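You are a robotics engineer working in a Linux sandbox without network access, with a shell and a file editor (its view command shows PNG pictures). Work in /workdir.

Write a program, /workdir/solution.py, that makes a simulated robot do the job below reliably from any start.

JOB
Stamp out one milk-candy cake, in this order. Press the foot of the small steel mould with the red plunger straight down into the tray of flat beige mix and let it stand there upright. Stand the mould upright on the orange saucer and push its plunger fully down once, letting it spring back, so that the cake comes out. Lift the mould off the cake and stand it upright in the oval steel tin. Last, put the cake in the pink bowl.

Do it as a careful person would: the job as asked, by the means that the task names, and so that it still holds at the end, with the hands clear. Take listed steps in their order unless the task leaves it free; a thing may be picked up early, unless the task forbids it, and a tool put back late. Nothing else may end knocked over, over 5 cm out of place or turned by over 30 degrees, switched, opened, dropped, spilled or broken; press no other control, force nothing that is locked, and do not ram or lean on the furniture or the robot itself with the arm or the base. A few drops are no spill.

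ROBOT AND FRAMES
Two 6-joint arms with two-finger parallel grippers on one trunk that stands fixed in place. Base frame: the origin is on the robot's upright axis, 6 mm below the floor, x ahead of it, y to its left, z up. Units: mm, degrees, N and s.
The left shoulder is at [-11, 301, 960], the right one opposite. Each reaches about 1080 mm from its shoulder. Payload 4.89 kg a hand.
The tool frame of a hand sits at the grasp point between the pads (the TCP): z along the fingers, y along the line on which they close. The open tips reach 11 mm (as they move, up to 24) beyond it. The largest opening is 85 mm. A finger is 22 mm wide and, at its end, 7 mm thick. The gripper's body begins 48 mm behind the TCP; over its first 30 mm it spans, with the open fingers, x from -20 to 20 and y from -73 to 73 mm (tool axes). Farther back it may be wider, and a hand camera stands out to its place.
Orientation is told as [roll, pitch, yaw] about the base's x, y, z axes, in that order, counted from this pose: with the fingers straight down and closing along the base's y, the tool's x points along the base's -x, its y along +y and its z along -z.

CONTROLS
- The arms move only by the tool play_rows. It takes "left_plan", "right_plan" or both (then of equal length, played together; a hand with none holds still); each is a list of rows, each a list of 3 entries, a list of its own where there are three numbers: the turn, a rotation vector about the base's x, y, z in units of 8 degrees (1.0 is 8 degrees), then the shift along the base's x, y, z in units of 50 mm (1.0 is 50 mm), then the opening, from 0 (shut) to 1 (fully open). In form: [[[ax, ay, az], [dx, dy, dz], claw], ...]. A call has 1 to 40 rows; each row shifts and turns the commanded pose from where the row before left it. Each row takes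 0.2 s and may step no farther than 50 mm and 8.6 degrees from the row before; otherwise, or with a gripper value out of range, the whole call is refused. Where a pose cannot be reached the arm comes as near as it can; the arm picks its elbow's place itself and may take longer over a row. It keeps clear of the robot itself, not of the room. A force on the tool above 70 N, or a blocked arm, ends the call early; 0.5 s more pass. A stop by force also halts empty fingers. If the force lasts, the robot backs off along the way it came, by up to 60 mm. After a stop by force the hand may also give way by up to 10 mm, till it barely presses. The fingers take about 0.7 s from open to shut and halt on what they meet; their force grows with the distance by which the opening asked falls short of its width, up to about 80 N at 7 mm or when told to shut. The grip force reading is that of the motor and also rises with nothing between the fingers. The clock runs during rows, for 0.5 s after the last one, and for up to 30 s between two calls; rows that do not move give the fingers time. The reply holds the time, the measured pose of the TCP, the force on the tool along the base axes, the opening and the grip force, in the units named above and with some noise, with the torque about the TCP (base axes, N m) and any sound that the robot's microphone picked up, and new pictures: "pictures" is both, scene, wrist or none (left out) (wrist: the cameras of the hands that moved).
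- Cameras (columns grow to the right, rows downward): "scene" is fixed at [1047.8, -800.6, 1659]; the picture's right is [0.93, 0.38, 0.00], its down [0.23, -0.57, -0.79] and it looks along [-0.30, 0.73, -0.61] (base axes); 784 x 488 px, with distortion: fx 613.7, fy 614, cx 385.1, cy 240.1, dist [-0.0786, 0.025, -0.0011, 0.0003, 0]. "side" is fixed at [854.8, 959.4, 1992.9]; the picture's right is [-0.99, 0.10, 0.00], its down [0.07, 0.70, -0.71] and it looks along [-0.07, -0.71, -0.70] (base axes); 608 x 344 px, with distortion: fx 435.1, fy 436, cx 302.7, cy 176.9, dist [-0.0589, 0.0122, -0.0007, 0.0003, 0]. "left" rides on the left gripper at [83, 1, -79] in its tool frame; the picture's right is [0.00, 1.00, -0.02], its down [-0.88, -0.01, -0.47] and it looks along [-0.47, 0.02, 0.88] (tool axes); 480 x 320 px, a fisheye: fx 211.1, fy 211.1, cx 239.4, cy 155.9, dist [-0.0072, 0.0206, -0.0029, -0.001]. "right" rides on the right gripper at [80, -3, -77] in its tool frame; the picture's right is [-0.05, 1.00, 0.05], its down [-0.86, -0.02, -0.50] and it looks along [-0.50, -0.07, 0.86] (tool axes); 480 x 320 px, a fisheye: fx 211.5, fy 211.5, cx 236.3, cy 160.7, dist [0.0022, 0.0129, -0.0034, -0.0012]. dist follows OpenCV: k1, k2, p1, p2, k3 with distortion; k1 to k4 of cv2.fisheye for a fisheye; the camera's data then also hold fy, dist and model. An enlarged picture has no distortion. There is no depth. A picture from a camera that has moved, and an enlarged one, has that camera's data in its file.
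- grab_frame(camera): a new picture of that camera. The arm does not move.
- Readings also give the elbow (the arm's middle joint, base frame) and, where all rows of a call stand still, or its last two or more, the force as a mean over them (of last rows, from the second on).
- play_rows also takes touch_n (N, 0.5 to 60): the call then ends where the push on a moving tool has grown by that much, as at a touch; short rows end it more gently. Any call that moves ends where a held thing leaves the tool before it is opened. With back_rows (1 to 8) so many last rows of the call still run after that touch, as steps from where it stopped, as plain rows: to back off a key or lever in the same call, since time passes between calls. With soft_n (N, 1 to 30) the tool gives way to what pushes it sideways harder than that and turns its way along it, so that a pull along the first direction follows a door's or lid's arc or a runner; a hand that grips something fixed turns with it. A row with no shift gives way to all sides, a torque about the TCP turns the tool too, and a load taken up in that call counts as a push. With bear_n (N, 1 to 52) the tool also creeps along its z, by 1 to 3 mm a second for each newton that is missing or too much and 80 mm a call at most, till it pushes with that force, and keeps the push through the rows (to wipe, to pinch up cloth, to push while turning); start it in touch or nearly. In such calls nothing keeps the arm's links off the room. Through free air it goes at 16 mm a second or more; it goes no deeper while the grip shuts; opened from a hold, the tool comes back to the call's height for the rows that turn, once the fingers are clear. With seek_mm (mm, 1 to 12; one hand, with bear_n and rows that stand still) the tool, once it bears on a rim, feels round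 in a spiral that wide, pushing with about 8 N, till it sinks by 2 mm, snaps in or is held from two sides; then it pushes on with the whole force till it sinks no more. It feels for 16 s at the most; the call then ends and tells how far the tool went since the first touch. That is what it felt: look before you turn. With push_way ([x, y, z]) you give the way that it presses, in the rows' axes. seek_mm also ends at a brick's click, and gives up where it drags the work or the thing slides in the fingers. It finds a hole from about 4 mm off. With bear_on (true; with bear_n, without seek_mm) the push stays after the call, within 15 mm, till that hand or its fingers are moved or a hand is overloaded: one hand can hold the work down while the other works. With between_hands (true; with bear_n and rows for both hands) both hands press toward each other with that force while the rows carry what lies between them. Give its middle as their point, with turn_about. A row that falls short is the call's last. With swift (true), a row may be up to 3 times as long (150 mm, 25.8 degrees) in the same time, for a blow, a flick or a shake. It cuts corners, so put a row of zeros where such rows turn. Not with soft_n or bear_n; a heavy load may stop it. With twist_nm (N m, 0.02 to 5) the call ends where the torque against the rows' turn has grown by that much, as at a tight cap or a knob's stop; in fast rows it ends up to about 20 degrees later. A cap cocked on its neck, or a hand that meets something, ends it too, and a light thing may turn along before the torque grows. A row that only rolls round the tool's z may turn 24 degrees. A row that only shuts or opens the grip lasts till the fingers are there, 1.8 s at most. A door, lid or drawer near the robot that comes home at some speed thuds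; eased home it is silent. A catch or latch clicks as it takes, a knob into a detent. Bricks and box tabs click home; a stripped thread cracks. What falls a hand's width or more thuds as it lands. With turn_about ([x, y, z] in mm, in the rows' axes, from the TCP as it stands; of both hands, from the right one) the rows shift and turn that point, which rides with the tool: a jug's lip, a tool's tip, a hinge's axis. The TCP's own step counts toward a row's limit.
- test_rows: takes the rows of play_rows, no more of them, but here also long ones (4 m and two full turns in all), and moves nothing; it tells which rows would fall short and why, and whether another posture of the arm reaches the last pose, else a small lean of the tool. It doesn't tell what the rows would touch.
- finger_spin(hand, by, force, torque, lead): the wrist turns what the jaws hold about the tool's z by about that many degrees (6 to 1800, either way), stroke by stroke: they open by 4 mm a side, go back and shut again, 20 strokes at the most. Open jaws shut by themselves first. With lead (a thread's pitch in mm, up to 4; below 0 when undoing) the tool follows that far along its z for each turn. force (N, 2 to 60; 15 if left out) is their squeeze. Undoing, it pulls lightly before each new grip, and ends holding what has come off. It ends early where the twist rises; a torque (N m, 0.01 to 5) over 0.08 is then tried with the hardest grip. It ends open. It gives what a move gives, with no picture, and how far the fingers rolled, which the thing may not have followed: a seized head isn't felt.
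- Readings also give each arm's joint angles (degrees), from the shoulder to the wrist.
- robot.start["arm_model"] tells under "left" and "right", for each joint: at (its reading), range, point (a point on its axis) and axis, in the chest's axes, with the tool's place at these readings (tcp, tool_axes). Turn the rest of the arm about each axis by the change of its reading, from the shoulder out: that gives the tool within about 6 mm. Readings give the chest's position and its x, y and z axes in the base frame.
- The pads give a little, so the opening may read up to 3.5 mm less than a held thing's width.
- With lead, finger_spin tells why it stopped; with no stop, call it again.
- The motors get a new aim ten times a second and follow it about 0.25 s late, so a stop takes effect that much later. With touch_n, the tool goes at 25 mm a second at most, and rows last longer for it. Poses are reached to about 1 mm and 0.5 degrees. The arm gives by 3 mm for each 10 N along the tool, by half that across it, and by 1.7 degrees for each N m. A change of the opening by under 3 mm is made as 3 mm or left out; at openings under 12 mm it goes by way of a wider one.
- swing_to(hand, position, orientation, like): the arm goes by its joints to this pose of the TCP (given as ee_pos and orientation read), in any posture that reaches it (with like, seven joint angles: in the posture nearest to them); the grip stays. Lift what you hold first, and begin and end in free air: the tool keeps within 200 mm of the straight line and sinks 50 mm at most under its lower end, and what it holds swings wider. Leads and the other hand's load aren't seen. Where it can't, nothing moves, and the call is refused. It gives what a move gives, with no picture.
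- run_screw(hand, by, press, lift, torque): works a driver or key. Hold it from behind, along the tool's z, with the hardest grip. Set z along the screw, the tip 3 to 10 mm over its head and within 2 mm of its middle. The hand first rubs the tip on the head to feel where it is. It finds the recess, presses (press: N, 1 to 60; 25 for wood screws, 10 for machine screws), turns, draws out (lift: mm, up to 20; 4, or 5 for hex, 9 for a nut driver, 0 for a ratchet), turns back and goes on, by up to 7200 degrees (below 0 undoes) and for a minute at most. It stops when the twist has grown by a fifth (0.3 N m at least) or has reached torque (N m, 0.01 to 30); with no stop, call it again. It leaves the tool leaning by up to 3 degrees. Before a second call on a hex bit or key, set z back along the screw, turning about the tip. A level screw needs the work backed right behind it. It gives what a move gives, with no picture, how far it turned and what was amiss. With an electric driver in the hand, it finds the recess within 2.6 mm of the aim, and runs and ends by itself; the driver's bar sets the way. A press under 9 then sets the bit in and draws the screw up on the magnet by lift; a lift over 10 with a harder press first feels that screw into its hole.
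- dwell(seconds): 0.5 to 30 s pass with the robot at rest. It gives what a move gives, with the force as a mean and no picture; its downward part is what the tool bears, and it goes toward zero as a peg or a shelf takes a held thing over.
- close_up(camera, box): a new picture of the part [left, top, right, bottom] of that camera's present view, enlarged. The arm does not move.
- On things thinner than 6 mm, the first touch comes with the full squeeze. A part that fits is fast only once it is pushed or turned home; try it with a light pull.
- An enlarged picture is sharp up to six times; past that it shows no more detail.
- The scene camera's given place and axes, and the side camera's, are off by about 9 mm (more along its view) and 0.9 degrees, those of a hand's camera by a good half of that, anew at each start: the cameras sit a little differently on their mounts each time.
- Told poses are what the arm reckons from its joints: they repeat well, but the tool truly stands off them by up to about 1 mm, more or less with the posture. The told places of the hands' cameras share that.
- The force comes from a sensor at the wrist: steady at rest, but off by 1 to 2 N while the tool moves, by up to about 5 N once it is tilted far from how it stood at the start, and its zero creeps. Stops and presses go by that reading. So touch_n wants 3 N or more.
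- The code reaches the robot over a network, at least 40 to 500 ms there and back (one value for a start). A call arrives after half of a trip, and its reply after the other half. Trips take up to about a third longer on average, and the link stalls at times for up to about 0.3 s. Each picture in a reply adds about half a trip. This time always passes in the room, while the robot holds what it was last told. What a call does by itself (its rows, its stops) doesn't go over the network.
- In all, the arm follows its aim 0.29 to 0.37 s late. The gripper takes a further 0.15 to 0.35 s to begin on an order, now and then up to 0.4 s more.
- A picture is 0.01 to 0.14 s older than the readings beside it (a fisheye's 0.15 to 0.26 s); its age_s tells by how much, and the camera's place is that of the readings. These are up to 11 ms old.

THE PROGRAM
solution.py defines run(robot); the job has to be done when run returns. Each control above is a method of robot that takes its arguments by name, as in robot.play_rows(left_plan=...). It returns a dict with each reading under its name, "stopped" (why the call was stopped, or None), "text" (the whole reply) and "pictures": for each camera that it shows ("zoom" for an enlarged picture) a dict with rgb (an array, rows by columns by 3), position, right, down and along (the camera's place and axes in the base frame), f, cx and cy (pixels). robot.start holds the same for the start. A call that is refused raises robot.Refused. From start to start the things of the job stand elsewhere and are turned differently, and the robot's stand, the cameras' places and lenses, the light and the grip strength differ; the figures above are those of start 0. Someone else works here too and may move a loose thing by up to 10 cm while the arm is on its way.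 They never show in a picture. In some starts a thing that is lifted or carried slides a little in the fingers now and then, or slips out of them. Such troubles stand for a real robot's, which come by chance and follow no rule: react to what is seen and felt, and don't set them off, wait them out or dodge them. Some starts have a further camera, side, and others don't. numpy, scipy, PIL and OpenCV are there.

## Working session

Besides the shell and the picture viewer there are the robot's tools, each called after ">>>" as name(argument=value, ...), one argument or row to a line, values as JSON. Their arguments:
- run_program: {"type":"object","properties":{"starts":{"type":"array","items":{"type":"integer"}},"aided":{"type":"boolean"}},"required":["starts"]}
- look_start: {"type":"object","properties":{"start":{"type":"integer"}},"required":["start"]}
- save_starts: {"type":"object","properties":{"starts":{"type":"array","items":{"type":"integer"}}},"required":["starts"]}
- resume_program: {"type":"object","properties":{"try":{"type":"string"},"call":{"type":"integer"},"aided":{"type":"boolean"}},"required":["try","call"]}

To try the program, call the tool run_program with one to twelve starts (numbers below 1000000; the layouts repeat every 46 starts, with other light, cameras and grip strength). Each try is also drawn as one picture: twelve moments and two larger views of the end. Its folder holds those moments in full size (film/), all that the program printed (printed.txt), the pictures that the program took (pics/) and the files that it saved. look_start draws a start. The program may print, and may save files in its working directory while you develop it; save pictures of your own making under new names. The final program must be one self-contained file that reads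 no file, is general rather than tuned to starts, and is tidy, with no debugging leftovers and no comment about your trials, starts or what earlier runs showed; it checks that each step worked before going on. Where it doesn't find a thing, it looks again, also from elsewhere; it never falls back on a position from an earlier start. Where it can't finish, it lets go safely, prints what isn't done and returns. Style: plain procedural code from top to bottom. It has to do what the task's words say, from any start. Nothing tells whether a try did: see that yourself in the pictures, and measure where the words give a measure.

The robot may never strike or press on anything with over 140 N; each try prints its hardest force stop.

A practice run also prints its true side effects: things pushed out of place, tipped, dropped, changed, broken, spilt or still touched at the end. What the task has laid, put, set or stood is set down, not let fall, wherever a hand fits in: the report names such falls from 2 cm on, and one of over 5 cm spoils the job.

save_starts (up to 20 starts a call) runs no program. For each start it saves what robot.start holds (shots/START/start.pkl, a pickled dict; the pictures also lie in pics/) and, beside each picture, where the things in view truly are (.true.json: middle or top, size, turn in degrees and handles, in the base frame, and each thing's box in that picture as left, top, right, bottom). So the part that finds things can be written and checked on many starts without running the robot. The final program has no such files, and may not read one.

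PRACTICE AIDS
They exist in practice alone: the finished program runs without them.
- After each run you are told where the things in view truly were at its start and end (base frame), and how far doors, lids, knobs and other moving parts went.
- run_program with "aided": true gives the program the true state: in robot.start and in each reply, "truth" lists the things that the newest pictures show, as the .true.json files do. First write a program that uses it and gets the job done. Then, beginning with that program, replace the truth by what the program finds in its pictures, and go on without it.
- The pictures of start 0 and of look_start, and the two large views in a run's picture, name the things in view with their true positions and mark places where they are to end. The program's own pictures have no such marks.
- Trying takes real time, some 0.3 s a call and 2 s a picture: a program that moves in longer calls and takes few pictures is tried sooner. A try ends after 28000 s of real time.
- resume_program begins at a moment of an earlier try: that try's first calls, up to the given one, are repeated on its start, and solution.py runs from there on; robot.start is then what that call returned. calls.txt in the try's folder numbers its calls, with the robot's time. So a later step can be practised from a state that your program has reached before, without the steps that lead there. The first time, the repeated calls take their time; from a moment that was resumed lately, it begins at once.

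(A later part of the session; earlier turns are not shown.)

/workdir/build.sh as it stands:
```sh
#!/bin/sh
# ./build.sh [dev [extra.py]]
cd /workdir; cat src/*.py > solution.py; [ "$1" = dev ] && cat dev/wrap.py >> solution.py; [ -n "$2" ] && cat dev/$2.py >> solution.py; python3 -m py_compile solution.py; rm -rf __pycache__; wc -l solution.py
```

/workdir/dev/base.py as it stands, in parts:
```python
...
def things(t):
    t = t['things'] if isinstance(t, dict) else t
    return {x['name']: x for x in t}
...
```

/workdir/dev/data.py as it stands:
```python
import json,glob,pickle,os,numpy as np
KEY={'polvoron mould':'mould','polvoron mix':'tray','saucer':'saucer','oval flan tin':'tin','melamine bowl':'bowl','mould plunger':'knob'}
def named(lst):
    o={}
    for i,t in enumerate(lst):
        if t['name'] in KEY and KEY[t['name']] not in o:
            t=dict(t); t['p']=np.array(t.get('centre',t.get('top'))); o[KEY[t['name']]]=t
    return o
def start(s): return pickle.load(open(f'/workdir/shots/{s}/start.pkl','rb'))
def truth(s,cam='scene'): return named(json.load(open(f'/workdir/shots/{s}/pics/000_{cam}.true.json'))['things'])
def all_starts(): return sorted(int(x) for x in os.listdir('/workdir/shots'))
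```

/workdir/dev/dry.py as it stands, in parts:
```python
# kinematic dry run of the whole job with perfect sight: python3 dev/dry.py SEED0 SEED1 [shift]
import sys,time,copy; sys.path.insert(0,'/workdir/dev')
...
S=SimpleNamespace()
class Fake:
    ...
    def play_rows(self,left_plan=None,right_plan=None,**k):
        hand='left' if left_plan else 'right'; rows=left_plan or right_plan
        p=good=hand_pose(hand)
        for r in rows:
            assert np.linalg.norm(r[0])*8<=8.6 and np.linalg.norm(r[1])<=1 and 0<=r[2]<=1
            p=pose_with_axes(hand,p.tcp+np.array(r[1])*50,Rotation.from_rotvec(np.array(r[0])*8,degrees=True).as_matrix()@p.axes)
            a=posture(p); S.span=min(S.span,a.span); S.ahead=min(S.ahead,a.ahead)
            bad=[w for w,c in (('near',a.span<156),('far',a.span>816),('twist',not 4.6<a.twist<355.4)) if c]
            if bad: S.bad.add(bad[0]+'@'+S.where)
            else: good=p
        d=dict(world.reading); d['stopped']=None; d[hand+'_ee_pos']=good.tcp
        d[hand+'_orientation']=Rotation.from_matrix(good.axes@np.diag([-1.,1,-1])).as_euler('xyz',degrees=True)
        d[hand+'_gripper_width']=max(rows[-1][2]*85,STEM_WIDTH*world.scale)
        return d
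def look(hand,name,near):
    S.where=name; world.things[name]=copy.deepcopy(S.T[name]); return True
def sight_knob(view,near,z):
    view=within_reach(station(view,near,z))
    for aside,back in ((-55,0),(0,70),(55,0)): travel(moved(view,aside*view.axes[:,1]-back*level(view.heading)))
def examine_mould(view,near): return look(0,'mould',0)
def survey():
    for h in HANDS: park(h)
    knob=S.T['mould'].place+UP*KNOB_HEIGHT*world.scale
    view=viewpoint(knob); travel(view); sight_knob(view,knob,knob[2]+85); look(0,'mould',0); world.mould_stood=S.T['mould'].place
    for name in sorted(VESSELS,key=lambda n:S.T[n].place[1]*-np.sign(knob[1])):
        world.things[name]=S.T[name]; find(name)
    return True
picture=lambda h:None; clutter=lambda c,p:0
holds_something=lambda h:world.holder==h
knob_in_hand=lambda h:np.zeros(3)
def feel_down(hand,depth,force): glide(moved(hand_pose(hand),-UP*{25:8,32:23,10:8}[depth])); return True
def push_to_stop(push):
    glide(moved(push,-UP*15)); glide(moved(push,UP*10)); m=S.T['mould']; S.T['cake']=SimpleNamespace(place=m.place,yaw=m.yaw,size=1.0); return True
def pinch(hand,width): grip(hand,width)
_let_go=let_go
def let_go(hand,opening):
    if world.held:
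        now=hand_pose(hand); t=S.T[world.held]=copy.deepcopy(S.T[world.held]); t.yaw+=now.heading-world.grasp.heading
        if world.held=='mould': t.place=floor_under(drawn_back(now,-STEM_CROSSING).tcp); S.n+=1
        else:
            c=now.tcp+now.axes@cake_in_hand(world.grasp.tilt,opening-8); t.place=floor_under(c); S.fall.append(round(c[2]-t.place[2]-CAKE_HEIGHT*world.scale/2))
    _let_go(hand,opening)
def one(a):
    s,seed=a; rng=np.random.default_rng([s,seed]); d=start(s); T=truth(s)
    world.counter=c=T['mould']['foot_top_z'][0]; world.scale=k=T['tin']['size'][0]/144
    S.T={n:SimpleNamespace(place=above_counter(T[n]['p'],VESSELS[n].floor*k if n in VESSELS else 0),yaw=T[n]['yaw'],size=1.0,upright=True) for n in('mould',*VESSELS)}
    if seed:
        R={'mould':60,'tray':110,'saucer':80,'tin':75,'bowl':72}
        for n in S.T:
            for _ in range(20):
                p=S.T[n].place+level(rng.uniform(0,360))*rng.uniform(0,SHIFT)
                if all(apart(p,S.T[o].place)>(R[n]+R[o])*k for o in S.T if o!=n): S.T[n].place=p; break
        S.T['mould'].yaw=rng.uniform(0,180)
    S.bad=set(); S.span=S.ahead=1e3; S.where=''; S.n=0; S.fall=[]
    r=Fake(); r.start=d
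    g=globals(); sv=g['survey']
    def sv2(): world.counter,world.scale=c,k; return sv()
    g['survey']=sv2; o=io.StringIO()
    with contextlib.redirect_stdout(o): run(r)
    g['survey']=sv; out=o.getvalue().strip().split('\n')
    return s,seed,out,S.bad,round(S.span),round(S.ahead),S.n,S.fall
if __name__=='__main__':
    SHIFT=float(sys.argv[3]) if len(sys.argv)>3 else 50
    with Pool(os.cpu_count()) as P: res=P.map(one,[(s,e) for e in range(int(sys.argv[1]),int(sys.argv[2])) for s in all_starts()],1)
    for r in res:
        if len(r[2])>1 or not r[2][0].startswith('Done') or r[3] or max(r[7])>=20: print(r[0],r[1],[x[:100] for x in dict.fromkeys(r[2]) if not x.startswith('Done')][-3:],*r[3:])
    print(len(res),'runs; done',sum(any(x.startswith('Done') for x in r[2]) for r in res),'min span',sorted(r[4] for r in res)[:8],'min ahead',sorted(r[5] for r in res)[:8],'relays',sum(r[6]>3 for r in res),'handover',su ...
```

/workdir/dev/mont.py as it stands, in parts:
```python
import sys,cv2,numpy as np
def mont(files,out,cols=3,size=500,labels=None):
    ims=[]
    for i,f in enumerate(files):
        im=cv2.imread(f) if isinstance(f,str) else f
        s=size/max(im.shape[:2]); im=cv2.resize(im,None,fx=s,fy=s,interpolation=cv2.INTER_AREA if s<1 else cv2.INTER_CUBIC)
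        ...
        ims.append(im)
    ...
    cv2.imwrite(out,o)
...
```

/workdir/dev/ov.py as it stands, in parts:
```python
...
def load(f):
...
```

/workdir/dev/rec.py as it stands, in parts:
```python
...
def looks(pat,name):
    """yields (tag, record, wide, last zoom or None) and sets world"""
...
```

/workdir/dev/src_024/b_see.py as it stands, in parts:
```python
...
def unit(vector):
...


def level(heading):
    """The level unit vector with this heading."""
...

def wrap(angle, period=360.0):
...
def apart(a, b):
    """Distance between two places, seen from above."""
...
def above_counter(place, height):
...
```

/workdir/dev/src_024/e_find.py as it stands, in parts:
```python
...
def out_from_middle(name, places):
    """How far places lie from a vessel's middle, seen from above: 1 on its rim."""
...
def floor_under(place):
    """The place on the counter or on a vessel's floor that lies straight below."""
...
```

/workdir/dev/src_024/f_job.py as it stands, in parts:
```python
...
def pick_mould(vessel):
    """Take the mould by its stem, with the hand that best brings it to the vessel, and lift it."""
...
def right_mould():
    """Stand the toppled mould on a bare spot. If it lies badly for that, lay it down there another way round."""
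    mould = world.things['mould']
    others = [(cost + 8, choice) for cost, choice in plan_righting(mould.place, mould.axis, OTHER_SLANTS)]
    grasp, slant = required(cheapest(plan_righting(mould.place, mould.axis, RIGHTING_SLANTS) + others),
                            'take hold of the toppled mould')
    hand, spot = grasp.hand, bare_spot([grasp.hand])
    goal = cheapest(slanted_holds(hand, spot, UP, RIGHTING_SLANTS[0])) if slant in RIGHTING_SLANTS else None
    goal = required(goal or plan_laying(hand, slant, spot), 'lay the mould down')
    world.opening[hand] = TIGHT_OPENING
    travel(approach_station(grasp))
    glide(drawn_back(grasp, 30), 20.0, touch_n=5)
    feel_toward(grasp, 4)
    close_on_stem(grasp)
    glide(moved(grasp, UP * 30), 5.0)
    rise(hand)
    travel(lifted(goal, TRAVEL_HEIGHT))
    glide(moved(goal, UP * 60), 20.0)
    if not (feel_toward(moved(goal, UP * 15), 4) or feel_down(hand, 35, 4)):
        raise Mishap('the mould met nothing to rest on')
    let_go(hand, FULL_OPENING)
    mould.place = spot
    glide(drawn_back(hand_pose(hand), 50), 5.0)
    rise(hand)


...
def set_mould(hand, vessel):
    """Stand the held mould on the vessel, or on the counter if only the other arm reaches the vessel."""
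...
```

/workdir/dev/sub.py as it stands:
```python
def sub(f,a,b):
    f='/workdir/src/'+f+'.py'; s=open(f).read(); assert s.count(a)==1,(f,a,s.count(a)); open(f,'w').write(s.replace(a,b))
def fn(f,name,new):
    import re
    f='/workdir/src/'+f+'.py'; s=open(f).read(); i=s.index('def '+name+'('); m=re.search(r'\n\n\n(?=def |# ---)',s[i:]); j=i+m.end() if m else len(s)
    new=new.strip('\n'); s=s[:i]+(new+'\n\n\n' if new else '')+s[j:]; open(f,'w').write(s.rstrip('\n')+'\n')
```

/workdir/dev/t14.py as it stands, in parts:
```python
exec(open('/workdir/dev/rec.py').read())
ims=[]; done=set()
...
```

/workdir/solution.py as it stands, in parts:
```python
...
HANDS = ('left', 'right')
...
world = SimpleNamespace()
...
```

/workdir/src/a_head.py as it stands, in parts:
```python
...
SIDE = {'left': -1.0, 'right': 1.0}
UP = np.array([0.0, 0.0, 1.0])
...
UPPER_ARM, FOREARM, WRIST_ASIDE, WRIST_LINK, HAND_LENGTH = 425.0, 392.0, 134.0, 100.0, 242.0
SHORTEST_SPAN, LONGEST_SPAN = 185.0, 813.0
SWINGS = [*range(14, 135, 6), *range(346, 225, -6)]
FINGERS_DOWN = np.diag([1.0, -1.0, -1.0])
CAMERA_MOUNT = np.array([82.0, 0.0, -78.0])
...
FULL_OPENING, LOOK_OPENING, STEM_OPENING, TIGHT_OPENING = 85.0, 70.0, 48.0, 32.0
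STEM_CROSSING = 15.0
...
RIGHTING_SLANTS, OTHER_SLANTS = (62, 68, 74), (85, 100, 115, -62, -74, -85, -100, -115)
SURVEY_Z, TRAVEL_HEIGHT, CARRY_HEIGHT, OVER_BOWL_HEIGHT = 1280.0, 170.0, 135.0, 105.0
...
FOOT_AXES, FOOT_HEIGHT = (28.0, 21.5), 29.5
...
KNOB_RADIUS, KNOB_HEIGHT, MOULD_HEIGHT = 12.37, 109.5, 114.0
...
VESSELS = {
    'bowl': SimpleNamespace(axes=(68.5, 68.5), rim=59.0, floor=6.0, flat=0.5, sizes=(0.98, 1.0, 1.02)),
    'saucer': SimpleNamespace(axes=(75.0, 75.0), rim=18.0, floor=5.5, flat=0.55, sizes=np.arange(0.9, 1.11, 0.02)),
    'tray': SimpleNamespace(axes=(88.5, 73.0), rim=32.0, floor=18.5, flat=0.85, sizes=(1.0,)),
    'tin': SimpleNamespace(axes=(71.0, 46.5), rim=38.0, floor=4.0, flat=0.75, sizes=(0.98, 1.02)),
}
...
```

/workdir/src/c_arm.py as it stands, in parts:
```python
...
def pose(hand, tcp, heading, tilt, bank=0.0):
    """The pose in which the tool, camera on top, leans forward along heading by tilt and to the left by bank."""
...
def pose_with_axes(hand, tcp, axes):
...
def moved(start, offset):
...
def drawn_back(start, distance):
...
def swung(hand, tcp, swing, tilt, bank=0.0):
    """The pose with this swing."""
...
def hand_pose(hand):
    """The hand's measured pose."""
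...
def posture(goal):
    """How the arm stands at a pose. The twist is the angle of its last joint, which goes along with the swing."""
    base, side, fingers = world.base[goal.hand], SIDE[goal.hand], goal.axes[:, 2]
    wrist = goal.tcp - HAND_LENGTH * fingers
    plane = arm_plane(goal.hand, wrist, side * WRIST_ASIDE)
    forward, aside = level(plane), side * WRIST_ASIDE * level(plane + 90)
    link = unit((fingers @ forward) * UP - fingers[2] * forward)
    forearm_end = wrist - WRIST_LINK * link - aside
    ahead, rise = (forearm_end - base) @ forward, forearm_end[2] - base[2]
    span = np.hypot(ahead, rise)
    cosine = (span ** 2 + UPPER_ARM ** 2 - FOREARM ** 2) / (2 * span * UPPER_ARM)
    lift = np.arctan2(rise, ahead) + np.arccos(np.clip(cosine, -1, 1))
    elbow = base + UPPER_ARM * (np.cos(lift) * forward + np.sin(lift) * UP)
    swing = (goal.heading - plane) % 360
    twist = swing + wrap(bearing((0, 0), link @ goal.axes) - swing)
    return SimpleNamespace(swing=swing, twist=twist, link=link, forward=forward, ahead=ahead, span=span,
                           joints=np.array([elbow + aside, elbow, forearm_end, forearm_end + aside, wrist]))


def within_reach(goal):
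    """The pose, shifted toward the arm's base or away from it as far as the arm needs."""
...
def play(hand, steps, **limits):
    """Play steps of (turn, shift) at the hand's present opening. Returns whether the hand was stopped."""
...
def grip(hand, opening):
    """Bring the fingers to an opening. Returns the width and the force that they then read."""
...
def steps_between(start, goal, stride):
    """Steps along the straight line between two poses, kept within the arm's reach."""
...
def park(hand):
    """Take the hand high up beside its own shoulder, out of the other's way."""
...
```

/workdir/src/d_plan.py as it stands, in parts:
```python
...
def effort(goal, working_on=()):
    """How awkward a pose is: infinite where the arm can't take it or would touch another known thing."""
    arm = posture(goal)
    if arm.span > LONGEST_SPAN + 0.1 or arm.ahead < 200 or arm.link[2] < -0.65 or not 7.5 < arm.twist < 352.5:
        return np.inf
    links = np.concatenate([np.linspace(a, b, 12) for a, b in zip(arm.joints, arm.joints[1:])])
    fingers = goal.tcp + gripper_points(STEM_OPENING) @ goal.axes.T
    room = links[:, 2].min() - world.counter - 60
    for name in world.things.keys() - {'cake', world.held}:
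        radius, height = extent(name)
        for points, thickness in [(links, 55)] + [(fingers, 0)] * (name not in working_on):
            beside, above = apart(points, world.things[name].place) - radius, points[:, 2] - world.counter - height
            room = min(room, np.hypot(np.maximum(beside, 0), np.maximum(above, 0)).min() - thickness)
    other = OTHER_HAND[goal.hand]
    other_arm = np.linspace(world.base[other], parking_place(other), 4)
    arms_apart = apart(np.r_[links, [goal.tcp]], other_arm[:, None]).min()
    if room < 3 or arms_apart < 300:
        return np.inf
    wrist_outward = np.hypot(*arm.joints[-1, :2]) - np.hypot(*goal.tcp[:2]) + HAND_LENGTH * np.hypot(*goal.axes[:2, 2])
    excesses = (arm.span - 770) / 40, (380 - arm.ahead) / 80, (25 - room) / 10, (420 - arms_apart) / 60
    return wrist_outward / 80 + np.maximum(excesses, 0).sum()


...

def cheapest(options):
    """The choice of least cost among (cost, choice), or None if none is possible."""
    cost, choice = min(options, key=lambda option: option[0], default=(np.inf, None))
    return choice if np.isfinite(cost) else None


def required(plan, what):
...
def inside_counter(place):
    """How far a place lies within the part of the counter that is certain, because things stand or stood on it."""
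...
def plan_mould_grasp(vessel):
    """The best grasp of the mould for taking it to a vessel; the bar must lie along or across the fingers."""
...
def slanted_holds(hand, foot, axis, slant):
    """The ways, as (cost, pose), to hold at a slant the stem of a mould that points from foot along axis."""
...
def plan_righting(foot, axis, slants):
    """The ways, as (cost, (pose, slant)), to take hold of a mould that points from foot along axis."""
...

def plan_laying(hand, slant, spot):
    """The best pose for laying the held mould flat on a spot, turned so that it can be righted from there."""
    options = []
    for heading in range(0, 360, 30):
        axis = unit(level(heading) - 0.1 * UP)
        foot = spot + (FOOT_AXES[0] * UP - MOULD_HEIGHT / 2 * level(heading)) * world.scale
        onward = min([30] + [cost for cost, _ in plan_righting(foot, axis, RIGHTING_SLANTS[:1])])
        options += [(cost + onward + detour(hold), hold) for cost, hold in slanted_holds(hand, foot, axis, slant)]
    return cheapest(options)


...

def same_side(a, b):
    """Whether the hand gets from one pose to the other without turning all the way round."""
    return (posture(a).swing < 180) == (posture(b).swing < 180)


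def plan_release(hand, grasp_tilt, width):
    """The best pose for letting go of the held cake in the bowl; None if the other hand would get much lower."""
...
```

```bash
cd /workdir && for r in 023_start119 023_start111 018_start47; do echo == $r; grep -n -B9 "left the tool" runs/$r/printed.txt | cut -c1-170 | head -24; done; cat > dev/resume.py <<'EOF'
# python3 dev/resume.py RUN CALL 'python body' : builds a solution.py that goes on from the look made at CALL
import sys,pickle,subprocess,base64
run,call,body=sys.argv[1],int(sys.argv[2]),sys.argv[3]
Ls=[L for L in pickle.load(open(f'/workdir/runs/{run}/looks.pkl','rb')) if L['name']!='axis' and L['pics'] and L['pics'][-1]<=call]
L=Ls[-1]; err={l['hand']:l['error'] for l in Ls if l['error'] is not None}
st=dict(counter=L['counter'],scale=L['scale'],things=L['things'],camera_error=err,mould_stood=Ls[0]['things']['mould'].place,parked={'left','right'}-{L['hand']})
subprocess.run(['/workdir/build.sh','dev'])
open('/workdir/solution.py','a').write(f'''
import base64
def _run(robot):
    world.robot, world.reading = robot, robot.start
    world.base = {{'left': np.array([60.2, 420, 960.1]), 'right': np.array([60.2, -420, 960.1])}}
    world.opening = {{h: float(round(robot.start[h + '_gripper_width'])) for h in HANDS}}
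    world.to_find = []; world.holder = world.held = None
    vars(world).update(_pk.loads(base64.b64decode({base64.b64encode(pickle.dumps(st))!r})))
    exec({body!r}, globals())
''')
EOF
```

```text
== 023_start119
35-   87 look r mould True sw325 t45 h174 [729.8 127.2 951.7] yaw 5 sc 0.00 sz 0.000 d 0.0 | err [-1.2  1.2] 0.7 yaw -1 tilt 0
36-push_to_stop True
37-   100 look r mould True sw326 t45 h175 [729.8 127.2 951.7] yaw 5 sc 0.00 sz 0.000 d 0.0 | err [-0.2  1.2] 0.7 yaw -1 tilt 0
38-[100 t145] pick_mould tin
39-   103 look r mould True sw322 t45 h170 [729.3 127.2 951.7] yaw 5 sc 0.00 sz 0.000 d 0.5 | err [-0.7  1.2] 0.7 yaw -1 tilt 0
40-   106 look r mould True sw327 t45 h110 [728.9 127.  951.7] yaw 6 sc 0.00 sz 0.000 d 0.5 | err [-1.1  1. ] 0.7 yaw 0 tilt 0
41-close_on_stem r sw328 t45 b0 span652
42-knob_in_hand [ 45.6  -0.2 -30. ]
43-[111 t162] set_mould right tin
44:Trying again, because stopped in row 21 (right hand): the held thing left the tool; the commanded pose is now the measured one
45-[113 t169] find mould
46-   131 axis n3 knob [1052.2 -676.9   13.4] a [ 87.8 -47.2  -8. ] sc 0.36 | knob err [1.4 0.1 0.9] [1.2 0.  1.1] ang 1.3 stem err [ 1.4  0.7 -0.1]
47-[131 t195] pick_mould tin
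48-[131 t195] right_mould
49-[131 t195] bare_spot
50-close_on_stem r sw174 t-20 b-8 span806
51:Trying again, because stopped in row 8 (right hand): the held thing left the tool; the commanded pose is now the measured one
== 023_start111
35-   89 look l mould True sw75 t45 h176 [189.  941.  954.1] yaw 142 sc 0.00 sz 0.000 d 0.2 | err [0. 0.] -0.9 yaw 0 tilt 0
36-push_to_stop True
37-   101 look l mould True sw75 t45 h177 [189.2 940.9 954.1] yaw 142 sc 0.00 sz 0.000 d 0.2 | err [ 0.2 -0.1] -0.9 yaw 0 tilt 0
38-[101 t160] pick_mould tin
39-   105 look l mould True sw82 t45 h170 [189.2 941.1 954.1] yaw 143 sc 0.00 sz 0.000 d 0.2 | err [0.2 0.1] -0.9 yaw 1 tilt 0
40-   108 look l mould True sw75 t45 h110 [189.7 941.8 954.1] yaw 142 sc 0.00 sz 0.000 d 0.9 | err [0.7 0.8] -0.9 yaw 0 tilt 0
41-close_on_stem l sw70 t45 b0 span425
42-knob_in_hand [ 46.9   0.7 -31.6]
43-[113 t178] set_mould left tin
44:Trying again, because stopped in row 27 (left hand): the held thing left the tool; the commanded pose is now the measured one
== 018_start47
18-feel_down True h90.6 F[-1.3, 0.3, 2.8]
19-   58 look l tray True sw30 t45 h170 [752.5 123.9 835.9] yaw 176 sc 0.68 sz 1.000 d 1.2 | err [-1.5  2.9] 16.9 yaw 2 tilt 0
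20-   60 look l mould True sw30 t45 h170 [752.8 122.8 835.9] yaw 6 sc 0.54 sz 0.000 d 0.8 kz 0.6 | err [-1.2  0.8] -0.1 yaw 0 tilt 0
21-[60 t98] pick_mould saucer
22-   63 look l mould True sw29 t45 h170 [753.  122.9 835.9] yaw 8 sc 0.52 sz 0.000 d 0.2 kz 1.1 | err [-1.   0.9] -0.1 yaw 2 tilt 0
23-   66 look l mould True sw27 t45 h116 [753.1 122.5 835.9] yaw 7 sc 0.52 sz 0.000 d 0.4 kz 0.1 | err [-0.9  0.5] -0.1 yaw 1 tilt 0
24-close_on_stem l sw25 t45 b0 span514
25-knob_in_hand [ 38.5   0.3 -23.2]
26-[71 t114] set_mould left saucer
27:Trying again, because stopped in row 4 (left hand): the held thing left the tool; the commanded pose is now the measured one
--
60-knob_in_hand [ 38.    0.4 -23.3]
61-feel_down True h58.3 F[-3.4, -0.5, 1.7]
62-   179 look l tin True sw16 t45 h170 [ 677.2 -374.8  823.1] yaw 36 sc 0.61 sz 0.980 d 1.3 | err [2.2 1.2] 4.1 yaw 5 tilt 0
63-   181 look l mould True sw16 t45 h170 [ 677.5 -373.6  823.1] yaw 53 sc 0.58 sz 0.000 d 0.0 kz 1.0 | err [-0.5  1.4] 0.1 yaw 0 tilt 0
64-[181 t285] pick_cake
65-   185 look l cake True sw99 t25 h170 [777.5 412.8 824.4] yaw 124 sc 0.90 sz 0.970 d 1.7
66-   188 look l cake True sw99 t25 h67 [778.1 414.  824.4] yaw 124 sc 0.82 sz 0.970 d 1.3
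67-feel_down True h28.9 F[1.4, 0.5, 0.9]
68-pinch seen 30.9 read 31.5 asked 30.3 gf 26.4
69:Trying again, because stopped in row 9 (left hand): the held thing left the tool; the commanded pose is now the measured one
```

```bash
cd /workdir && cat > /tmp/body.py <<'EOF'
GENTLE = 1
_cos = close_on_stem
def close_on_stem(grasp):
    _cos(grasp)
    if GENTLE:
        w = world.reading[grasp.hand + '_gripper_width']
        print('full', w, world.reading[grasp.hand + '_gripper_force'], 'gentle', grip(grasp.hand, w - 1.6))
try:
    set_mould(pick_mould('tin'), 'tin')
except Mishap as m:
    print(m)
    p = hand_pose(world.holder)
    world.robot.dwell(seconds=3)
    for c in ('scene', world.holder): world.robot.grab_frame(camera=c)
    T = _D.truth['mould']; d = T['p'] - p.tcp
    print('AHEAD', d @ level(p.heading), 'left', d @ level(p.heading + 90), 'tilt', T['tilt'], T['call'], _D.calls)
EOF
python3 dev/resume.py 023_start119 103 "$(cat /tmp/body.py)"
```

```text
1581 solution.py
```

>>> resume_program(
  try="023_start119",
  call=103,
  aided=true,
)

```text
start 119: the program ran to its end; ended at 188 s after 25 calls; force stops 0; side effects: none; picture: runs/027_start119/film.png
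truly, at the start (base frame, mm): polvoron mould middle [688.0, -365.0, 991.0], turned -60.0 degrees; polvoron mix top [894.0, -128.0, 964.0], turned -168.0 degrees; saucer middle [728.0, 128.0, 955.0], turned -79.0 degrees; mould plunger middle [688.0, -365.0, 1056.0], slid to -0.0 (shut 0.0, open 13.0); oval flan tin middle [749.0, -620.0, 965.0], turned 97.0 degrees; melamine bowl middle [1077.0, -176.0, 975.0], turned -173.0 degrees
truly, at the end (base frame, mm): polvoron mould middle [750.0, -619.0, 995.0], turned -42.0 degrees; polvoron mix top [894.0, -128.0, 964.0], turned -168.0 degrees; saucer middle [728.0, 128.0, 955.0], turned -79.0 degrees; mould plunger middle [750.0, -619.0, 1061.0], slid to -0.0 (shut 0.0, open 13.0); oval flan tin middle [749.0, -620.0, 965.0], turned 97.0 degrees; melamine bowl middle [1077.0, -176.0, 975.0], turned -173.0 degrees; garlic clove middle [891.0, -601.0, 952.0], turned -39.0 degrees; garlic clove middle [921.0, -510.0, 953.0], turned -83.0 degrees; drinking glass middle [903.0, -732.0, 988.0], turned -160.0 degrees; garlic clove middle [1003.0, -572.0, 953.0], turned -94.0 degrees; bowl cabinet right drawer middle [778.0, -479.0, 731.0], slid to 0.0 (shut 0.0, open 350.0); ice block middle [1043.0, -384.0, 970.0], turned 121.0 degrees; granite pestle middle [1057.0, -712.0, 1021.0], turned -73.0 degrees
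truly, parts that move: mould plunger slides from 0 (shut) to 13 (open) mm: -0 at the start, -0 to 12.8 on the way, -0 at the end; ice crusher lid turns from 0 (shut) to 110 (open) degrees: -0 at the start, -0 to -0 on the way, -0 at the end; ice crusher crank turns from 0 (shut) to 360 (open) degrees: 0 at the start, 0 to 0 on the way, 0 at the end; bowl cabinet left drawer slides from 0 (shut) to 350 (open) mm: 0 at the start, 0 to 0 on the way, 0 at the end; bowl cabinet right drawer slides from 0 (shut) to 350 (open) mm: 0 at the start, 0 to 0 on the way, 0 at the end; baking cabinet right drawer slides from 0 (shut) to 350 (open) mm: 0 at the start, 0 to 0 on the way, 0 at the end
```

```bash
cd /workdir && cut -c1-170 runs/027_start119/printed.txt | grep -v '^ *$'; cut -c1-130 runs/027_start119/moves.txt
```

```text
[0 t0] pick_mould tin
   3 look r mould True sw323 t45 h170 [729.4 127.2 951.7] yaw 5 sc 0.00 sz 0.000 d 0.1 | err [-0.6  1.2] 0.7 yaw -1 tilt 0
   6 look r mould True sw326 t45 h110 [728.7 127.2 951.7] yaw 6 sc 0.00 sz 0.000 d 0.8 | err [-1.3  1.2] 0.7 yaw 0 tilt 0
close_on_stem r sw328 t45 b0 span651
full 19.1 22.8 gentle (19.1, 17.1)
knob_in_hand [ 44.3  -0.1 -29.9]
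[12 t165] set_mould right tin
   14 look r tin True sw334 t45 h135 [ 749.2 -618.4  950.2] yaw 96 sc 0.69 sz 1.020 d 4.5 | err [0.2 1.6] 4.2 yaw -1 tilt 0
knob_in_hand [ 44.8   0.4 -30.6]
feel_down True h63.8 F[0.9, 3.0, -0.3]
   23 look r tin True sw327 t45 h170 [ 750.4 -621.   950.2] yaw 96 sc 0.69 sz 0.980 d 2.9 | err [ 1.4 -1. ] 4.2 yaw -1 tilt 0
   25 look r mould True sw327 t45 h170 [ 750.9 -619.2  950.2] yaw 138 sc 0.00 sz 0.000 d 1.6 | err [ 0.9 -0.2] 0.2 yaw 0 tilt 0
END calls 25 pics 10 t 187.4 scale 1.020 counter 946.1 {'right': array([  9.4,  -1.3, -14.7])} cpu 2
1 t149.7 right n3 [613.2, 117.3, 1116.0] [0.0, 44.8, -174.9] F[2.3, 2.6, 0.1] w48.2 gf0.0 q[41.8, 25.4, 0.0, 82.2, 146.1, 114.9, -
4 t152.2 right n6 [673.0, 122.0, 1055.9] [0.1, 45.2, -174.9] F[1.4, 3.0, 0.2] w48.2 gf0.1 q[38.8, 33.8, 0.0, 78.9, 152.5, 113.2, -
7 t156.5 right n4 [718.6, 126.5, 1010.1] [0.1, 45.2, -174.9] F[1.8, 2.4, 0.1] w48.2 gf0.0 q[36.8, 40.8, 0.0, 74.3, 155.6, 111.9, -
8 t158.7 right n4 [718.6, 126.5, 1010.2] [0.1, 45.2, -174.9] F[1.6, 2.7, 0.3] w19.1 gf22.8 q[36.8, 40.8, 0.0, 74.3, 155.6, 112.0, 
9 t161.0 right n4 [718.5, 126.5, 1010.3] [0.1, 44.7, -174.9] F[1.4, 2.6, -0.2] w19.1 gf17.1 q[36.7, 40.7, 0.0, 74.0, 154.9, 111.7,
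11 t163.6 right n8 [717.6, 126.2, 1039.0] [0.1, 45.2, -174.9] F[1.9, 2.2, -1.2] w19.1 gf17.1 q[36.8, 39.1, 0.0, 72.7, 152.3, 112.0
12 t165.4 right n5 [717.9, 126.5, 1081.2] [0.1, 45.2, -174.9] F[1.9, 2.6, -1.4] w19.1 gf17.5 q[36.8, 37.1, 0.0, 69.5, 147.2, 112.0
13 t170.4 right n21 [739.3, -441.5, 1081.1] [-0.5, 44.7, 146.7] F[0.8, 3.5, -1.7] w19.1 gf17.6 q[-6.9, 14.1, 0.0, 104.1, 160.0, 10
15 t173.2 right n8 [741.6, -611.4, 1081.2] [0.2, 45.0, 132.8] F[0.5, 3.1, -2.3] w19.1 gf17.2 q[-20.2, 17.8, 0.0, 99.3, 158.8, 108.
17 t175.2 right n5 [742.2, -610.1, 1052.5] [0.2, 45.0, 133.3] F[0.6, 2.6, -1.3] w19.1 gf17.5 q[-20.2, 19.7, 0.0, 101.5, 162.9, 108
18 t177.9 right n3 [742.2, -610.3, 1016.0] [0.2, 45.0, 133.3] F[0.6, 2.8, -1.6] w19.1 gf17.2 q[-20.2, 22.5, 0.0, 103.8, 168.1, 108
19 t180.2 right n21 [743.1, -610.6, 1009.9] [0.2, 45.0, 133.4] F[0.9, 3.0, -0.3] w19.1 gf16.9 q[-20.2, 23.1, 0.0, 104.0, 168.8, 10
20 t182.4 right n4 [743.1, -610.6, 1009.9] [0.2, 45.0, 133.3] F[0.8, 2.7, -0.9] w48.2 gf0.1 q[-20.2, 23.1, 0.0, 104.0, 168.8, 108.
21 t184.4 right n6 [735.7, -602.6, 1020.9] [0.2, 45.0, 133.3] F[1.0, 2.3, -1.5] w48.2 gf0.0 q[-19.7, 21.2, 0.0, 104.8, 167.6, 108.
22 t187.4 right n11 [670.9, -533.3, 1116.3] [0.1, 45.1, 132.8] F[0.5, 2.6, -2.0] w48.2 gf0.0 q[-14.2, 5.6, 0.0, 108.5, 154.2, 112.
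```

```bash
cd /workdir; cat > dev/e8.py <<'EOF'


def run(robot):
    import pickle
    start = robot.start
    world.robot, world.reading = robot, start
    world.base = {hand: np.add(start['chest position'], start['arm_model'][hand]['point'][0]) for hand in HANDS}
    world.opening = {hand: FULL_OPENING for hand in HANDS}
    world.parked, world.holder, world.counter = set(), None, 900.0
    for hand in HANDS: park(hand)
    rng = np.random.default_rng(0); out = []
    while len(out) < 900:
        hand = HANDS[rng.integers(2)]
        tcp = world.base[hand] + level(-SIDE[hand] * 20) * rng.uniform(350, 1000); tcp[2] = rng.uniform(860, 1150)
        axes = pose(hand, tcp, rng.uniform(0, 360), rng.uniform(35, 80)).axes
        if rng.random() < 0.4: axes = axes @ Rotation.from_euler('z', rng.uniform(0, 360), degrees=True).as_matrix()
        goal = pose_with_axes(hand, tcp, axes); a = posture(goal)
        if not (180 < a.span < 810 and a.ahead > 120 and 8 < a.twist < 352): continue
        now = hand_pose(hand)
        ends = [np.r_[end.tcp, posture(end).swing, end.tilt, end.bank] for end in (now, goal)]
        way = [within_reach(swung(hand, p[:3], *p[3:])) for p in np.linspace(*ends, 9)[1:-1]]
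        rows = [[list(Rotation.from_matrix(b.axes @ c.axes.T).as_rotvec(degrees=True) / 8), list((b.tcp - c.tcp) / 50), 1.0] for c, b in zip([now, *way], [*way, goal])]
        try: text = robot.test_rows(**{hand + '_plan': rows})['text']
        except robot.Refused as e: print(e); continue
        if len(out) < 6: print(text[:400])
        out.append((hand, goal.tcp, goal.axes, text))
    pickle.dump(out, open('tests.pkl', 'wb'))
EOF
./build.sh x e8
```

```text
1527 solution.py
```

>>> run_program(
  starts=[46],
  aided=true,
)

```text
start 46: the program ran to its end; ended at 320 s after 902 calls; force stops 0; side effects: none; picture: runs/028_start46/film.png
truly, at the start (base frame, mm): polvoron mould middle [887.0, -245.0, 973.0], turned 172.0 degrees; polvoron mix top [878.0, -102.0, 947.0], turned -180.0 degrees; saucer middle [842.0, 261.0, 938.0], turned 79.0 degrees; mould plunger middle [887.0, -245.0, 1038.0], slid to -0.0 (shut 0.0, open 13.0); oval flan tin middle [758.0, -330.0, 947.0], turned -111.0 degrees; melamine bowl middle [1050.0, -122.0, 958.0], turned -169.0 degrees
truly, at the end (base frame, mm): polvoron mould middle [887.0, -245.0, 973.0], turned 172.0 degrees; polvoron mix top [878.0, -102.0, 947.0], turned -180.0 degrees; saucer middle [842.0, 261.0, 938.0], turned 79.0 degrees; mould plunger middle [887.0, -245.0, 1038.0], slid to -0.0 (shut 0.0, open 13.0); oval flan tin middle [758.0, -330.0, 947.0], turned -111.0 degrees; melamine bowl middle [1050.0, -122.0, 958.0], turned -169.0 degrees
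truly, parts that move: mould plunger slides from 0 (shut) to 13 (open) mm: -0 at the start, -0 to -0 on the way, -0 at the end
every row is in reach
every row is in reach
every row is in reach
every row is in reach
every row is in reach
every row is in reach
```

```bash
cd /workdir && cat > dev/t15.py <<'EOF'
exec(open('/workdir/dev/rec.py').read())
import re,collections
world.base={'left':np.array([60.2,420,960.1]),'right':np.array([60.2,-420,960.1])}
D=pickle.load(open('/workdir/runs/028_start46/tests.pkl','rb')); R=[]
for hand,tcp,axes,text in D:
    g=pose_with_axes(hand,tcp,axes); a=posture(g); f=axes[:,2]
    toward=-SIDE[hand]*f@np.cross(UP,a.forward)   # fingers toward the forearm's side
    fore=unit(a.joints[2]-a.joints[1])
    bad=bool(re.search(r'row 8',text)); 
    R.append((bad,toward,np.degrees(np.arccos(f@fore)),a.twist,a.span,a.ahead,tcp[2],hand,text,g,a))
if __name__=='__main__':
    print(collections.Counter(re.sub(r'[\d.]+','#',r[8])[:90] for r in R).most_common(8))
    B=[r for r in R if r[0]]; print(len(B))
    for r in sorted(B,key=lambda r:r[1])[:40]: print(np.array([r[1]*100,*r[2:7]]),r[7],re.search(r'row 8.*',r[8])[0][:80])
    for lo in np.arange(.6,1,.04): print(round(lo,2),sum(r[0] for r in R if lo<=r[1]<lo+.04),sum(1 for r in R if lo<=r[1]<lo+.04))
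EOF
python3 dev/t15.py
```

```text
[('every row is in reach', 852), ("left hand would fall short: row # (row #: the arm would meet the robot's body; short by # ", 14), ("right hand would fall short: row #, # (row #: the arm would meet the robot's body; short b", 13), ("left hand would fall short: row #, # (row #: the arm would meet the robot's body; short by", 11), ("right hand would fall short: row # (row #: the arm would meet the robot's body; short by #", 9), ("left hand would fall short: row #, #, # (row #: the arm would meet the robot's body; short", 1)]
23
[ 83.5  74.4 288.6 787.7 787.  892.6] right row 8 (row 8: the arm would meet the robot's body; short by 3.0 mm and 0.0 degre
[  83.6   56.8   47.7  312.2  297.9 1011.2] left row 8 (row 8: the arm would meet the robot's body; short by 35.0 mm and 15.0 deg
[ 84.3  57.6  54.2 511.3 511.3 909.3] left row 8 (row 8: the arm would meet the robot's body; short by 44.0 mm and 11.0 deg
[  85.8   78.1  113.   420.9  346.  1068. ] right row 8 (row 8: the arm would meet the robot's body; short by 16.0 mm and 4.0 degr
[  86.    80.3  139.7  525.3  453.7 1095.6] right row 8 (row 8: the arm would meet the robot's body; short by 17.0 mm and 3.0 degr
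[  86.5   60.    49.2  263.5  247.5 1013. ] left row 8 (row 8: the arm would meet the robot's body; short by 37.0 mm and 18.0 deg
[  86.8   61.   280.8  535.3  504.3 1126. ] right row 8 (row 8: the arm would meet the robot's body; short by 23.0 mm and 5.0 degr
[  86.9   60.4   49.5  249.3  230.7 1018.1] left row 8 (row 8: the arm would meet the robot's body; short by 36.0 mm and 18.0 deg
[ 87.   73.  276.2 633.2 623.5 961.3] right row 8 (row 8: the arm would meet the robot's body; short by 7.0 mm and 2.0 degre
[ 87.1  62.   58.  572.8 571.9 935.6] left row 8 (row 8: the arm would meet the robot's body; short by 53.0 mm and 13.0 deg
[ 88.1  63.  304.1 564.6 561.4 972.4] right row 8 (row 8: the arm would meet the robot's body; short by 55.0 mm and 14.0 deg
[ 89.6  63.6 289.3 270.9 269.9 910.6] right row 8 (row 8: the arm would meet the robot's body; short by 29.0 mm and 11.0 deg
[ 91.5  72.4  85.7 538.3 534.5 932.9] left row 8 (row 8: the arm would meet the robot's body; short by 23.0 mm and 6.0 degr
[ 91.5  66.7  66.9 227.1 227.  913.6] left row 8 (row 8: the arm would meet the robot's body; short by 38.0 mm and 14.0 deg
[  91.8   92.    45.3  700.8  675.6 1019.6] left row 8 (row 8: the arm would meet the robot's body; short by 30.0 mm and 11.0 deg
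[ 92.5  77.1  83.2 705.3 704.9 902.8] left row 8 (row 8: the arm would meet the robot's body; short by 35.0 mm and 7.0 degr
[  93.5   70.6  115.   271.6  249.6 1102.9] right row 8 (row 8: the arm would meet the robot's body; short by 18.0 mm and 8.0 degr
[  93.6   82.1   50.3  503.8  455.4 1079.4] left row 8 (row 8: the arm would meet the robot's body; short by 29.0 mm and 17.0 deg
[ 95.7  83.5 104.6 631.3 629.7 913.2] left row 8 (row 8: the arm would meet the robot's body; short by 14.0 mm and 3.0 degr
[  95.7   81.2  293.3  741.7  712.  1141.6] right row 8 (row 8: the arm would meet the robot's body; short by 54.0 mm and 13.0 deg
[  96.1   84.6  104.6  438.2  389.5 1071.3] left row 8 (row 8: the arm would meet the robot's body; short by 8.0 mm and 4.0 degre
[  97.    82.4   69.5  767.   759.3 1047.4] left row 8 (row 8: the arm would meet the robot's body; short by 60.0 mm and 13.0 deg
[ 98.2  89.8 114.2 733.7 732.9 911.1] left row 8 (row 8: the arm would meet the robot's body; short by 14.0 mm and 3.0 degr
0.6 0 27
0.64 0 32
0.68 0 23
0.72 0 26
0.76 0 24
0.8 2 23
0.84 8 23
0.88 5 22
0.92 5 15
0.96 3 7
```

```bash
cd /workdir; python3 - <<'EOF'
exec(open('dev/sub.py').read())
sub('a_head',"SHORTEST_SPAN, LONGEST_SPAN = 185.0, 813.0","SHORTEST_SPAN, LONGEST_SPAN = 185.0, 813.0\nTWIST_RANGE, MOST_FOLD = (7.5, 352.5), 0.8")
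sub('c_arm','''    """How the arm stands at a pose. The twist is the angle of its last joint, which goes along with the swing."""
''','''    """How the arm stands at a pose.

    The twist is the angle of its last joint, which goes along with the swing. The fold tells how far the
    fingers point sideways toward the forearm.
    """
''')
sub('c_arm','''    return SimpleNamespace(swing=swing, twist=twist, link=link, forward=forward, ahead=ahead, span=span,
''','''    fold = -fingers @ aside / WRIST_ASIDE
    return SimpleNamespace(swing=swing, twist=twist, fold=fold, link=link, forward=forward, ahead=ahead, span=span,
''')
fn('c_arm','within_reach','''
def wrist_allows(arm):
    return TWIST_RANGE[0] < arm.twist < TWIST_RANGE[1] and arm.fold < MOST_FOLD


def within_reach(goal):
    """The pose, turned, stood steeper and shifted toward the arm's base or away from it as far as the arm needs."""
    for _ in range(60):
        arm = posture(goal)
        if wrist_allows(arm):
            break
        turn, share = np.sign(np.clip(arm.twist, *TWIST_RANGE) - arm.twist), 1.0 if arm.fold < MOST_FOLD else 0.99
        goal = pose(goal.hand, goal.tcp, goal.heading + turn / 2, share * goal.tilt, share * goal.bank)
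    span = np.clip(arm.span, SHORTEST_SPAN, LONGEST_SPAN)
    ahead = np.sqrt(max(span ** 2 - arm.span ** 2 + arm.ahead ** 2, 0.0))
    return moved(goal, arm.forward * (ahead - arm.ahead))
''')
sub('d_plan',"arm.link[2] < -0.65 or not 7.5 < arm.twist < 352.5:","arm.link[2] < -0.65 or not wrist_allows(arm):")

s=open('dev/dry.py').read()
s=s.replace("('twist',not 4.6<a.twist<355.4))","('twist',not 4.6<a.twist<355.4),('fold',a.fold>0.825))")
s=s.replace("""            if bad: S.bad.add(bad[0]+'@'+S.where)
            else: good=p
        d=dict(world.reading); d['stopped']=None;""","""            if bad: S.bad.add(bad[0]+'@'+S.where); break
            good=p
            low=min(a.joints[1:,2].min()-55,(p.tcp+p.axes@CAMERA_MOUNT)[2]-25)-world.counter
            if low<0 and a.ahead>350: S.bad.add('low@'+S.where)
            if world.held and S.has and S.drops<2 and p.tcp[2]>world.counter+100 and S.rng.random()<SLIP:
                drop(p); stop='left the tool'; break
        d=dict(world.reading); d['stopped']=stop;""").replace("p=good=hand_pose(hand)","p=good=hand_pose(hand); stop=None")
s=s.replace("""    S.where=name; world.things[name]=copy.deepcopy(S.T[name]); return True
""","""    S.where=name
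    if name=='mould' and not S.T[name].upright: return False
    world.things[name]=copy.deepcopy(S.T[name]); return True
def drop(p):
    S.has=False; S.drops+=1; k=world.scale
    for i in range(400):
        m=world.held=='mould'
        c=above_counter(p.tcp+level(p.heading)*(90 if m else 0)+np.r_[S.rng.normal(0,(60 if m else 20)+i/3,2),0],0); ax=unit(level(S.rng.uniform(0,360))-0.1*UP)
        pts=c+np.outer((-70,0,60) if m else (0,),ax)
        if inside_counter(c)>-20 and all((out_from_middle(n,pts)>1.35).all() or (not m and out_from_middle(n,c)<0.45 and n!='tin') for n in VESSELS): break
    S.T[world.held]=SimpleNamespace(place=c+UP*19*k-ax*57*k,axis=ax,upright=False,yaw=S.rng.uniform(0,180)) if m else SimpleNamespace(place=floor_under(c),yaw=S.rng.uniform(0,180),size=1.0)
    S.log.append((world.held,*np.round(c[:2]),round(min(apart(c,b) for b in world.base.values()))))
_cos=close_on_stem
def close_on_stem(g):
    _cos(g); S.has=True; m=S.T['mould']; now=hand_pose(g.hand); S.foot=(m.place-now.tcp)@now.axes; S.axis=(UP if m.upright else m.axis)@now.axes
def feel_toward(goal,force):
    play(goal.hand, steps_between(hand_pose(goal.hand), within_reach(goal), 12)); return False
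""")
s=s.replace("def examine_mould(view,near): return look(0,'mould',0)","""def examine_mould(view,near):
    m=S.T['mould']; S.where='examine'; sight_knob(view,m.place+(UP if m.upright else m.axis)*KNOB_HEIGHT*world.scale,world.counter+TRAVEL_HEIGHT+20); S.where='examined'; world.things['mould']=copy.deepcopy(m); return True""")
s=s.replace("lambda h:world.holder==h","lambda h:world.holder==h and S.has").replace("{25:8,32:23,10:8}","{25:8,32:23,10:8,35:15}").replace("def pinch(hand,width): grip(hand,width)","def pinch(hand,width): grip(hand,width); S.has=True")
s=s.replace("    if world.held:\n        now","    if world.held and S.has:\n        S.has=False; now")
s=s.replace("if world.held=='mould': t.place=floor_under(drawn_back(now,-STEM_CROSSING).tcp); S.n+=1","""if world.held=='mould':
            t.axis=now.axes@S.axis; t.upright=t.axis[2]>0.99; t.place=now.tcp+now.axes@S.foot; S.n+=1
            if t.upright: t.place=floor_under(t.place)""")
s=s.replace("S.bad=set();","S.rng=rng; S.has=False; S.drops=0; S.log=[]; S.bad=set();").replace("S.n,S.fall\n","S.n,S.fall or [0],[' '.join(map(str,l)) for l in S.log]\n")
s=s.replace("    with Pool","    SLIP=float(sys.argv[4]) if len(sys.argv)>4 else 0\n    with Pool")
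s=s.replace("out=o.getvalue().strip().split('\\n')","out=[l for l in o.getvalue().strip().split('\\n') if 'left the tool' not in l]").replace("max(r[7])>=20","max(r[7])>=35")
open('dev/dry.py','w').write(s)
EOF
export OMP_NUM_THREADS=1 OPENBLAS_NUM_THREADS=1; time python3 dev/dry.py 1 3 5 0.015
```

```text
6 1 ['Not done: pressing the mould into the mix, standing it on the saucer, pushing its plunger, standing '] set() 476 153 2 [0] ['mould 938.0 -342.0 882', 'mould 926.0 -164.0 903']
13 2 ['Not done: pressing the mould into the mix, standing it on the saucer, pushing its plunger, standing '] set() 470 144 1 [0] ['mould 888.0 150.0 871', 'mould 874.0 109.0 872']
68 runs; done 66 min span [194, 209, 211, 220, 233, 246, 280, 298] min ahead [81, 81, 132, 132, 144, 144, 144, 144] relays 51 handover 0
real	7m4.587s
user	13m42.486s
sys	0m0.332s
```

```bash
cd /workdir && export OMP_NUM_THREADS=1 OPENBLAS_NUM_THREADS=1; sed -i 's/\[x\[:100\] for x/[x[-70:] for x/' dev/dry.py; cat > /tmp/d1.py <<'EOF'
__name__='x'
exec(open('/workdir/dev/dry.py').read())
SHIFT,SLIP=5,0.015
for a in ((6,1),(13,2)):
    r=one(a); print(r[:2],r[2][-1][-80:],r[3:]); print({n:(np.round(t.place),np.round(getattr(t,'axis',0),2)) for n,t in S.T.items()})
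EOF
python3 /tmp/d1.py
```

```text
(6, 1) he tin, putting the cake in the bowl; no arm can take hold of the toppled mould. (set(), 476, 153, 2, [0], ['mould 938.0 -342.0 882', 'mould 926.0 -164.0 903'])
{'mould': (array([ 949., -215.,  946.]), array([-0.41,  0.91, -0.1 ])), 'bowl': (array([1016., -135.,  927.]), np.int64(0)), 'saucer': (array([827., 278., 926.]), np.int64(0)), 'tray': (array([ 773., -104.,  939.]), np.int64(0)), 'tin': (array([ 767., -397.,  925.]), np.int64(0))}
(13, 2) he tin, putting the cake in the bowl; no arm can take hold of the toppled mould. (set(), 470, 144, 1, [0], ['mould 888.0 150.0 871', 'mould 874.0 109.0 872'])
{'mould': (array([917., 148., 965.]), array([-0.73, -0.68, -0.1 ])), 'bowl': (array([1083.,  257.,  946.]), np.int64(0)), 'saucer': (array([681., 363., 946.]), np.int64(0)), 'tray': (array([904., 270., 959.]), np.int64(0)), 'tin': (array([896.,  39., 944.]), np.int64(0))}
```

```bash
cd /workdir && python3 - <<'EOF'
exec(open('dev/sub.py').read())
fn('d_plan','same_side','')
sub('d_plan','''def cheapest(options):''','''def same_side(a, b):
    """Whether the hand gets from one pose to the other without turning all the way round."""
    return (posture(a).swing < 180) == (posture(b).swing < 180)


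def cheapest(options):''')
fn('d_plan','plan_laying','''
def plan_standing(grasp, spot):
    """The best pose for standing the toppled mould, taken with this grasp, on a spot."""
    holds = slanted_holds(grasp.hand, spot, UP, RIGHTING_SLANTS[0])
    return cheapest([(cost + 4 * (not same_side(hold, grasp)), hold) for cost, hold in holds])


def plan_laying(grasp, slant, spot):
    """The best pose for laying the held mould flat on a spot, turned so that it can be righted from there."""
    options = []
    for heading in range(0, 360, 30):
        axis = unit(level(heading) - 0.1 * UP)
        foot = spot + (FOOT_AXES[0] * UP - MOULD_HEIGHT / 2 * level(heading)) * world.scale
        onward = min([30] + [cost for cost, _ in plan_righting(foot, axis, RIGHTING_SLANTS[:1])])
        options += [(cost + onward + 4 * (not same_side(hold, grasp)), hold)
                    for cost, hold in slanted_holds(grasp.hand, foot, axis, slant)]
    return cheapest(options)
''')
sub('f_job','''    goal = cheapest(slanted_holds(hand, spot, UP, RIGHTING_SLANTS[0])) if slant in RIGHTING_SLANTS else None
    goal = required(goal or plan_laying(hand, slant, spot), 'lay the mould down')
''','''    goal = plan_standing(grasp, spot) if slant in RIGHTING_SLANTS else None
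    goal = required(goal or plan_laying(grasp, slant, spot), 'lay the mould down')
''')
EOF
export OMP_NUM_THREADS=1 OPENBLAS_NUM_THREADS=1; time python3 dev/dry.py 3 5 25 0.015; ./build.sh dev drop
```

```text
1 3 ['tting the cake in the bowl; no arm can take hold of the toppled mould.'] set() 432 193 1 [0] ['mould 909.0 138.0 895']
16 3 [' tin, putting the cake in the bowl; no arm can take hold of the mould.'] set() 545 170 0 [0] []
68 runs; done 66 min span [185, 185, 185, 185, 214, 227, 233, 236] min ahead [73, 81, 81, 92, 105, 132, 132, 144] relays 52 handover 0
1630 solution.py
real	7m1.872s
user	13m36.148s
sys	0m0.326s
```

```bash
cd /workdir; export OMP_NUM_THREADS=1 OPENBLAS_NUM_THREADS=1; cat > dev/t16.py <<'EOF'
__name__='x'
exec(open('/workdir/dev/dry.py').read())
def f(a):
    s,push=a; d=start(s); T=truth(s); world.reading=dict(d); world.parked=set(HANDS)
    world.base={h:np.add(d['chest position'],d['arm_model'][h]['point'][0]) for h in HANDS}
    world.holder=world.held=None; world.counter=T['mould']['foot_top_z'][0]; world.scale=k=T['tin']['size'][0]/144
    world.things={n:SimpleNamespace(place=above_counter(T[n]['p'],VESSELS[n].floor*k if n in VESSELS else 0),yaw=T[n]['yaw'],size=1.0,upright=True) for n in('mould',*VESSELS)}
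    m=world.things['mould']; out=''
    for yaw in range(0,90,6):
        m.yaw=yaw; g=plan_mould_grasp('tray'); out+='X' if g is None else '.' if abs(wrap(g.heading-yaw,90))<8 and g.tilt>44 else str(int(abs(wrap(g.heading-yaw,90))//10))
    return s,out,[round(apart(m.place,b)) for b in world.base.values()],min((round(apart(m.place,world.things[n].place)),n) for n in VESSELS)
__name__='__main__'
for s in all_starts():
    r=f((s,0))
    if set(r[1])!={'.'}: print(*r)
EOF
time python3 dev/t16.py; sed -i 's/for a in .*/for a in ((16,3),):/; s/SHIFT,SLIP=5/SHIFT,SLIP=25/' /tmp/d1.py; python3 /tmp/d1.py
```

```text
16 ..........X.... [1553, 1033] (125, 'tin')
22 ..............X [1003, 1149] (207, 'tin')
(16, 3)  it in the tin, putting the cake in the bowl; no arm can take hold of the mould. (set(), 545, 170, 0, [0], [])
{'mould': (array([1021., -803.,  831.]), np.int64(0)), 'bowl': (array([1040., -387.,  836.]), np.int64(0)), 'saucer': (array([ 596., -385.,  836.]), np.int64(0)), 'tray': (array([ 892., -528.,  847.]), np.int64(0)), 'tin': (array([1062., -687.,  835.]), np.int64(0))}
real	2m49.302s
user	2m49.029s
sys	0m0.115s
```

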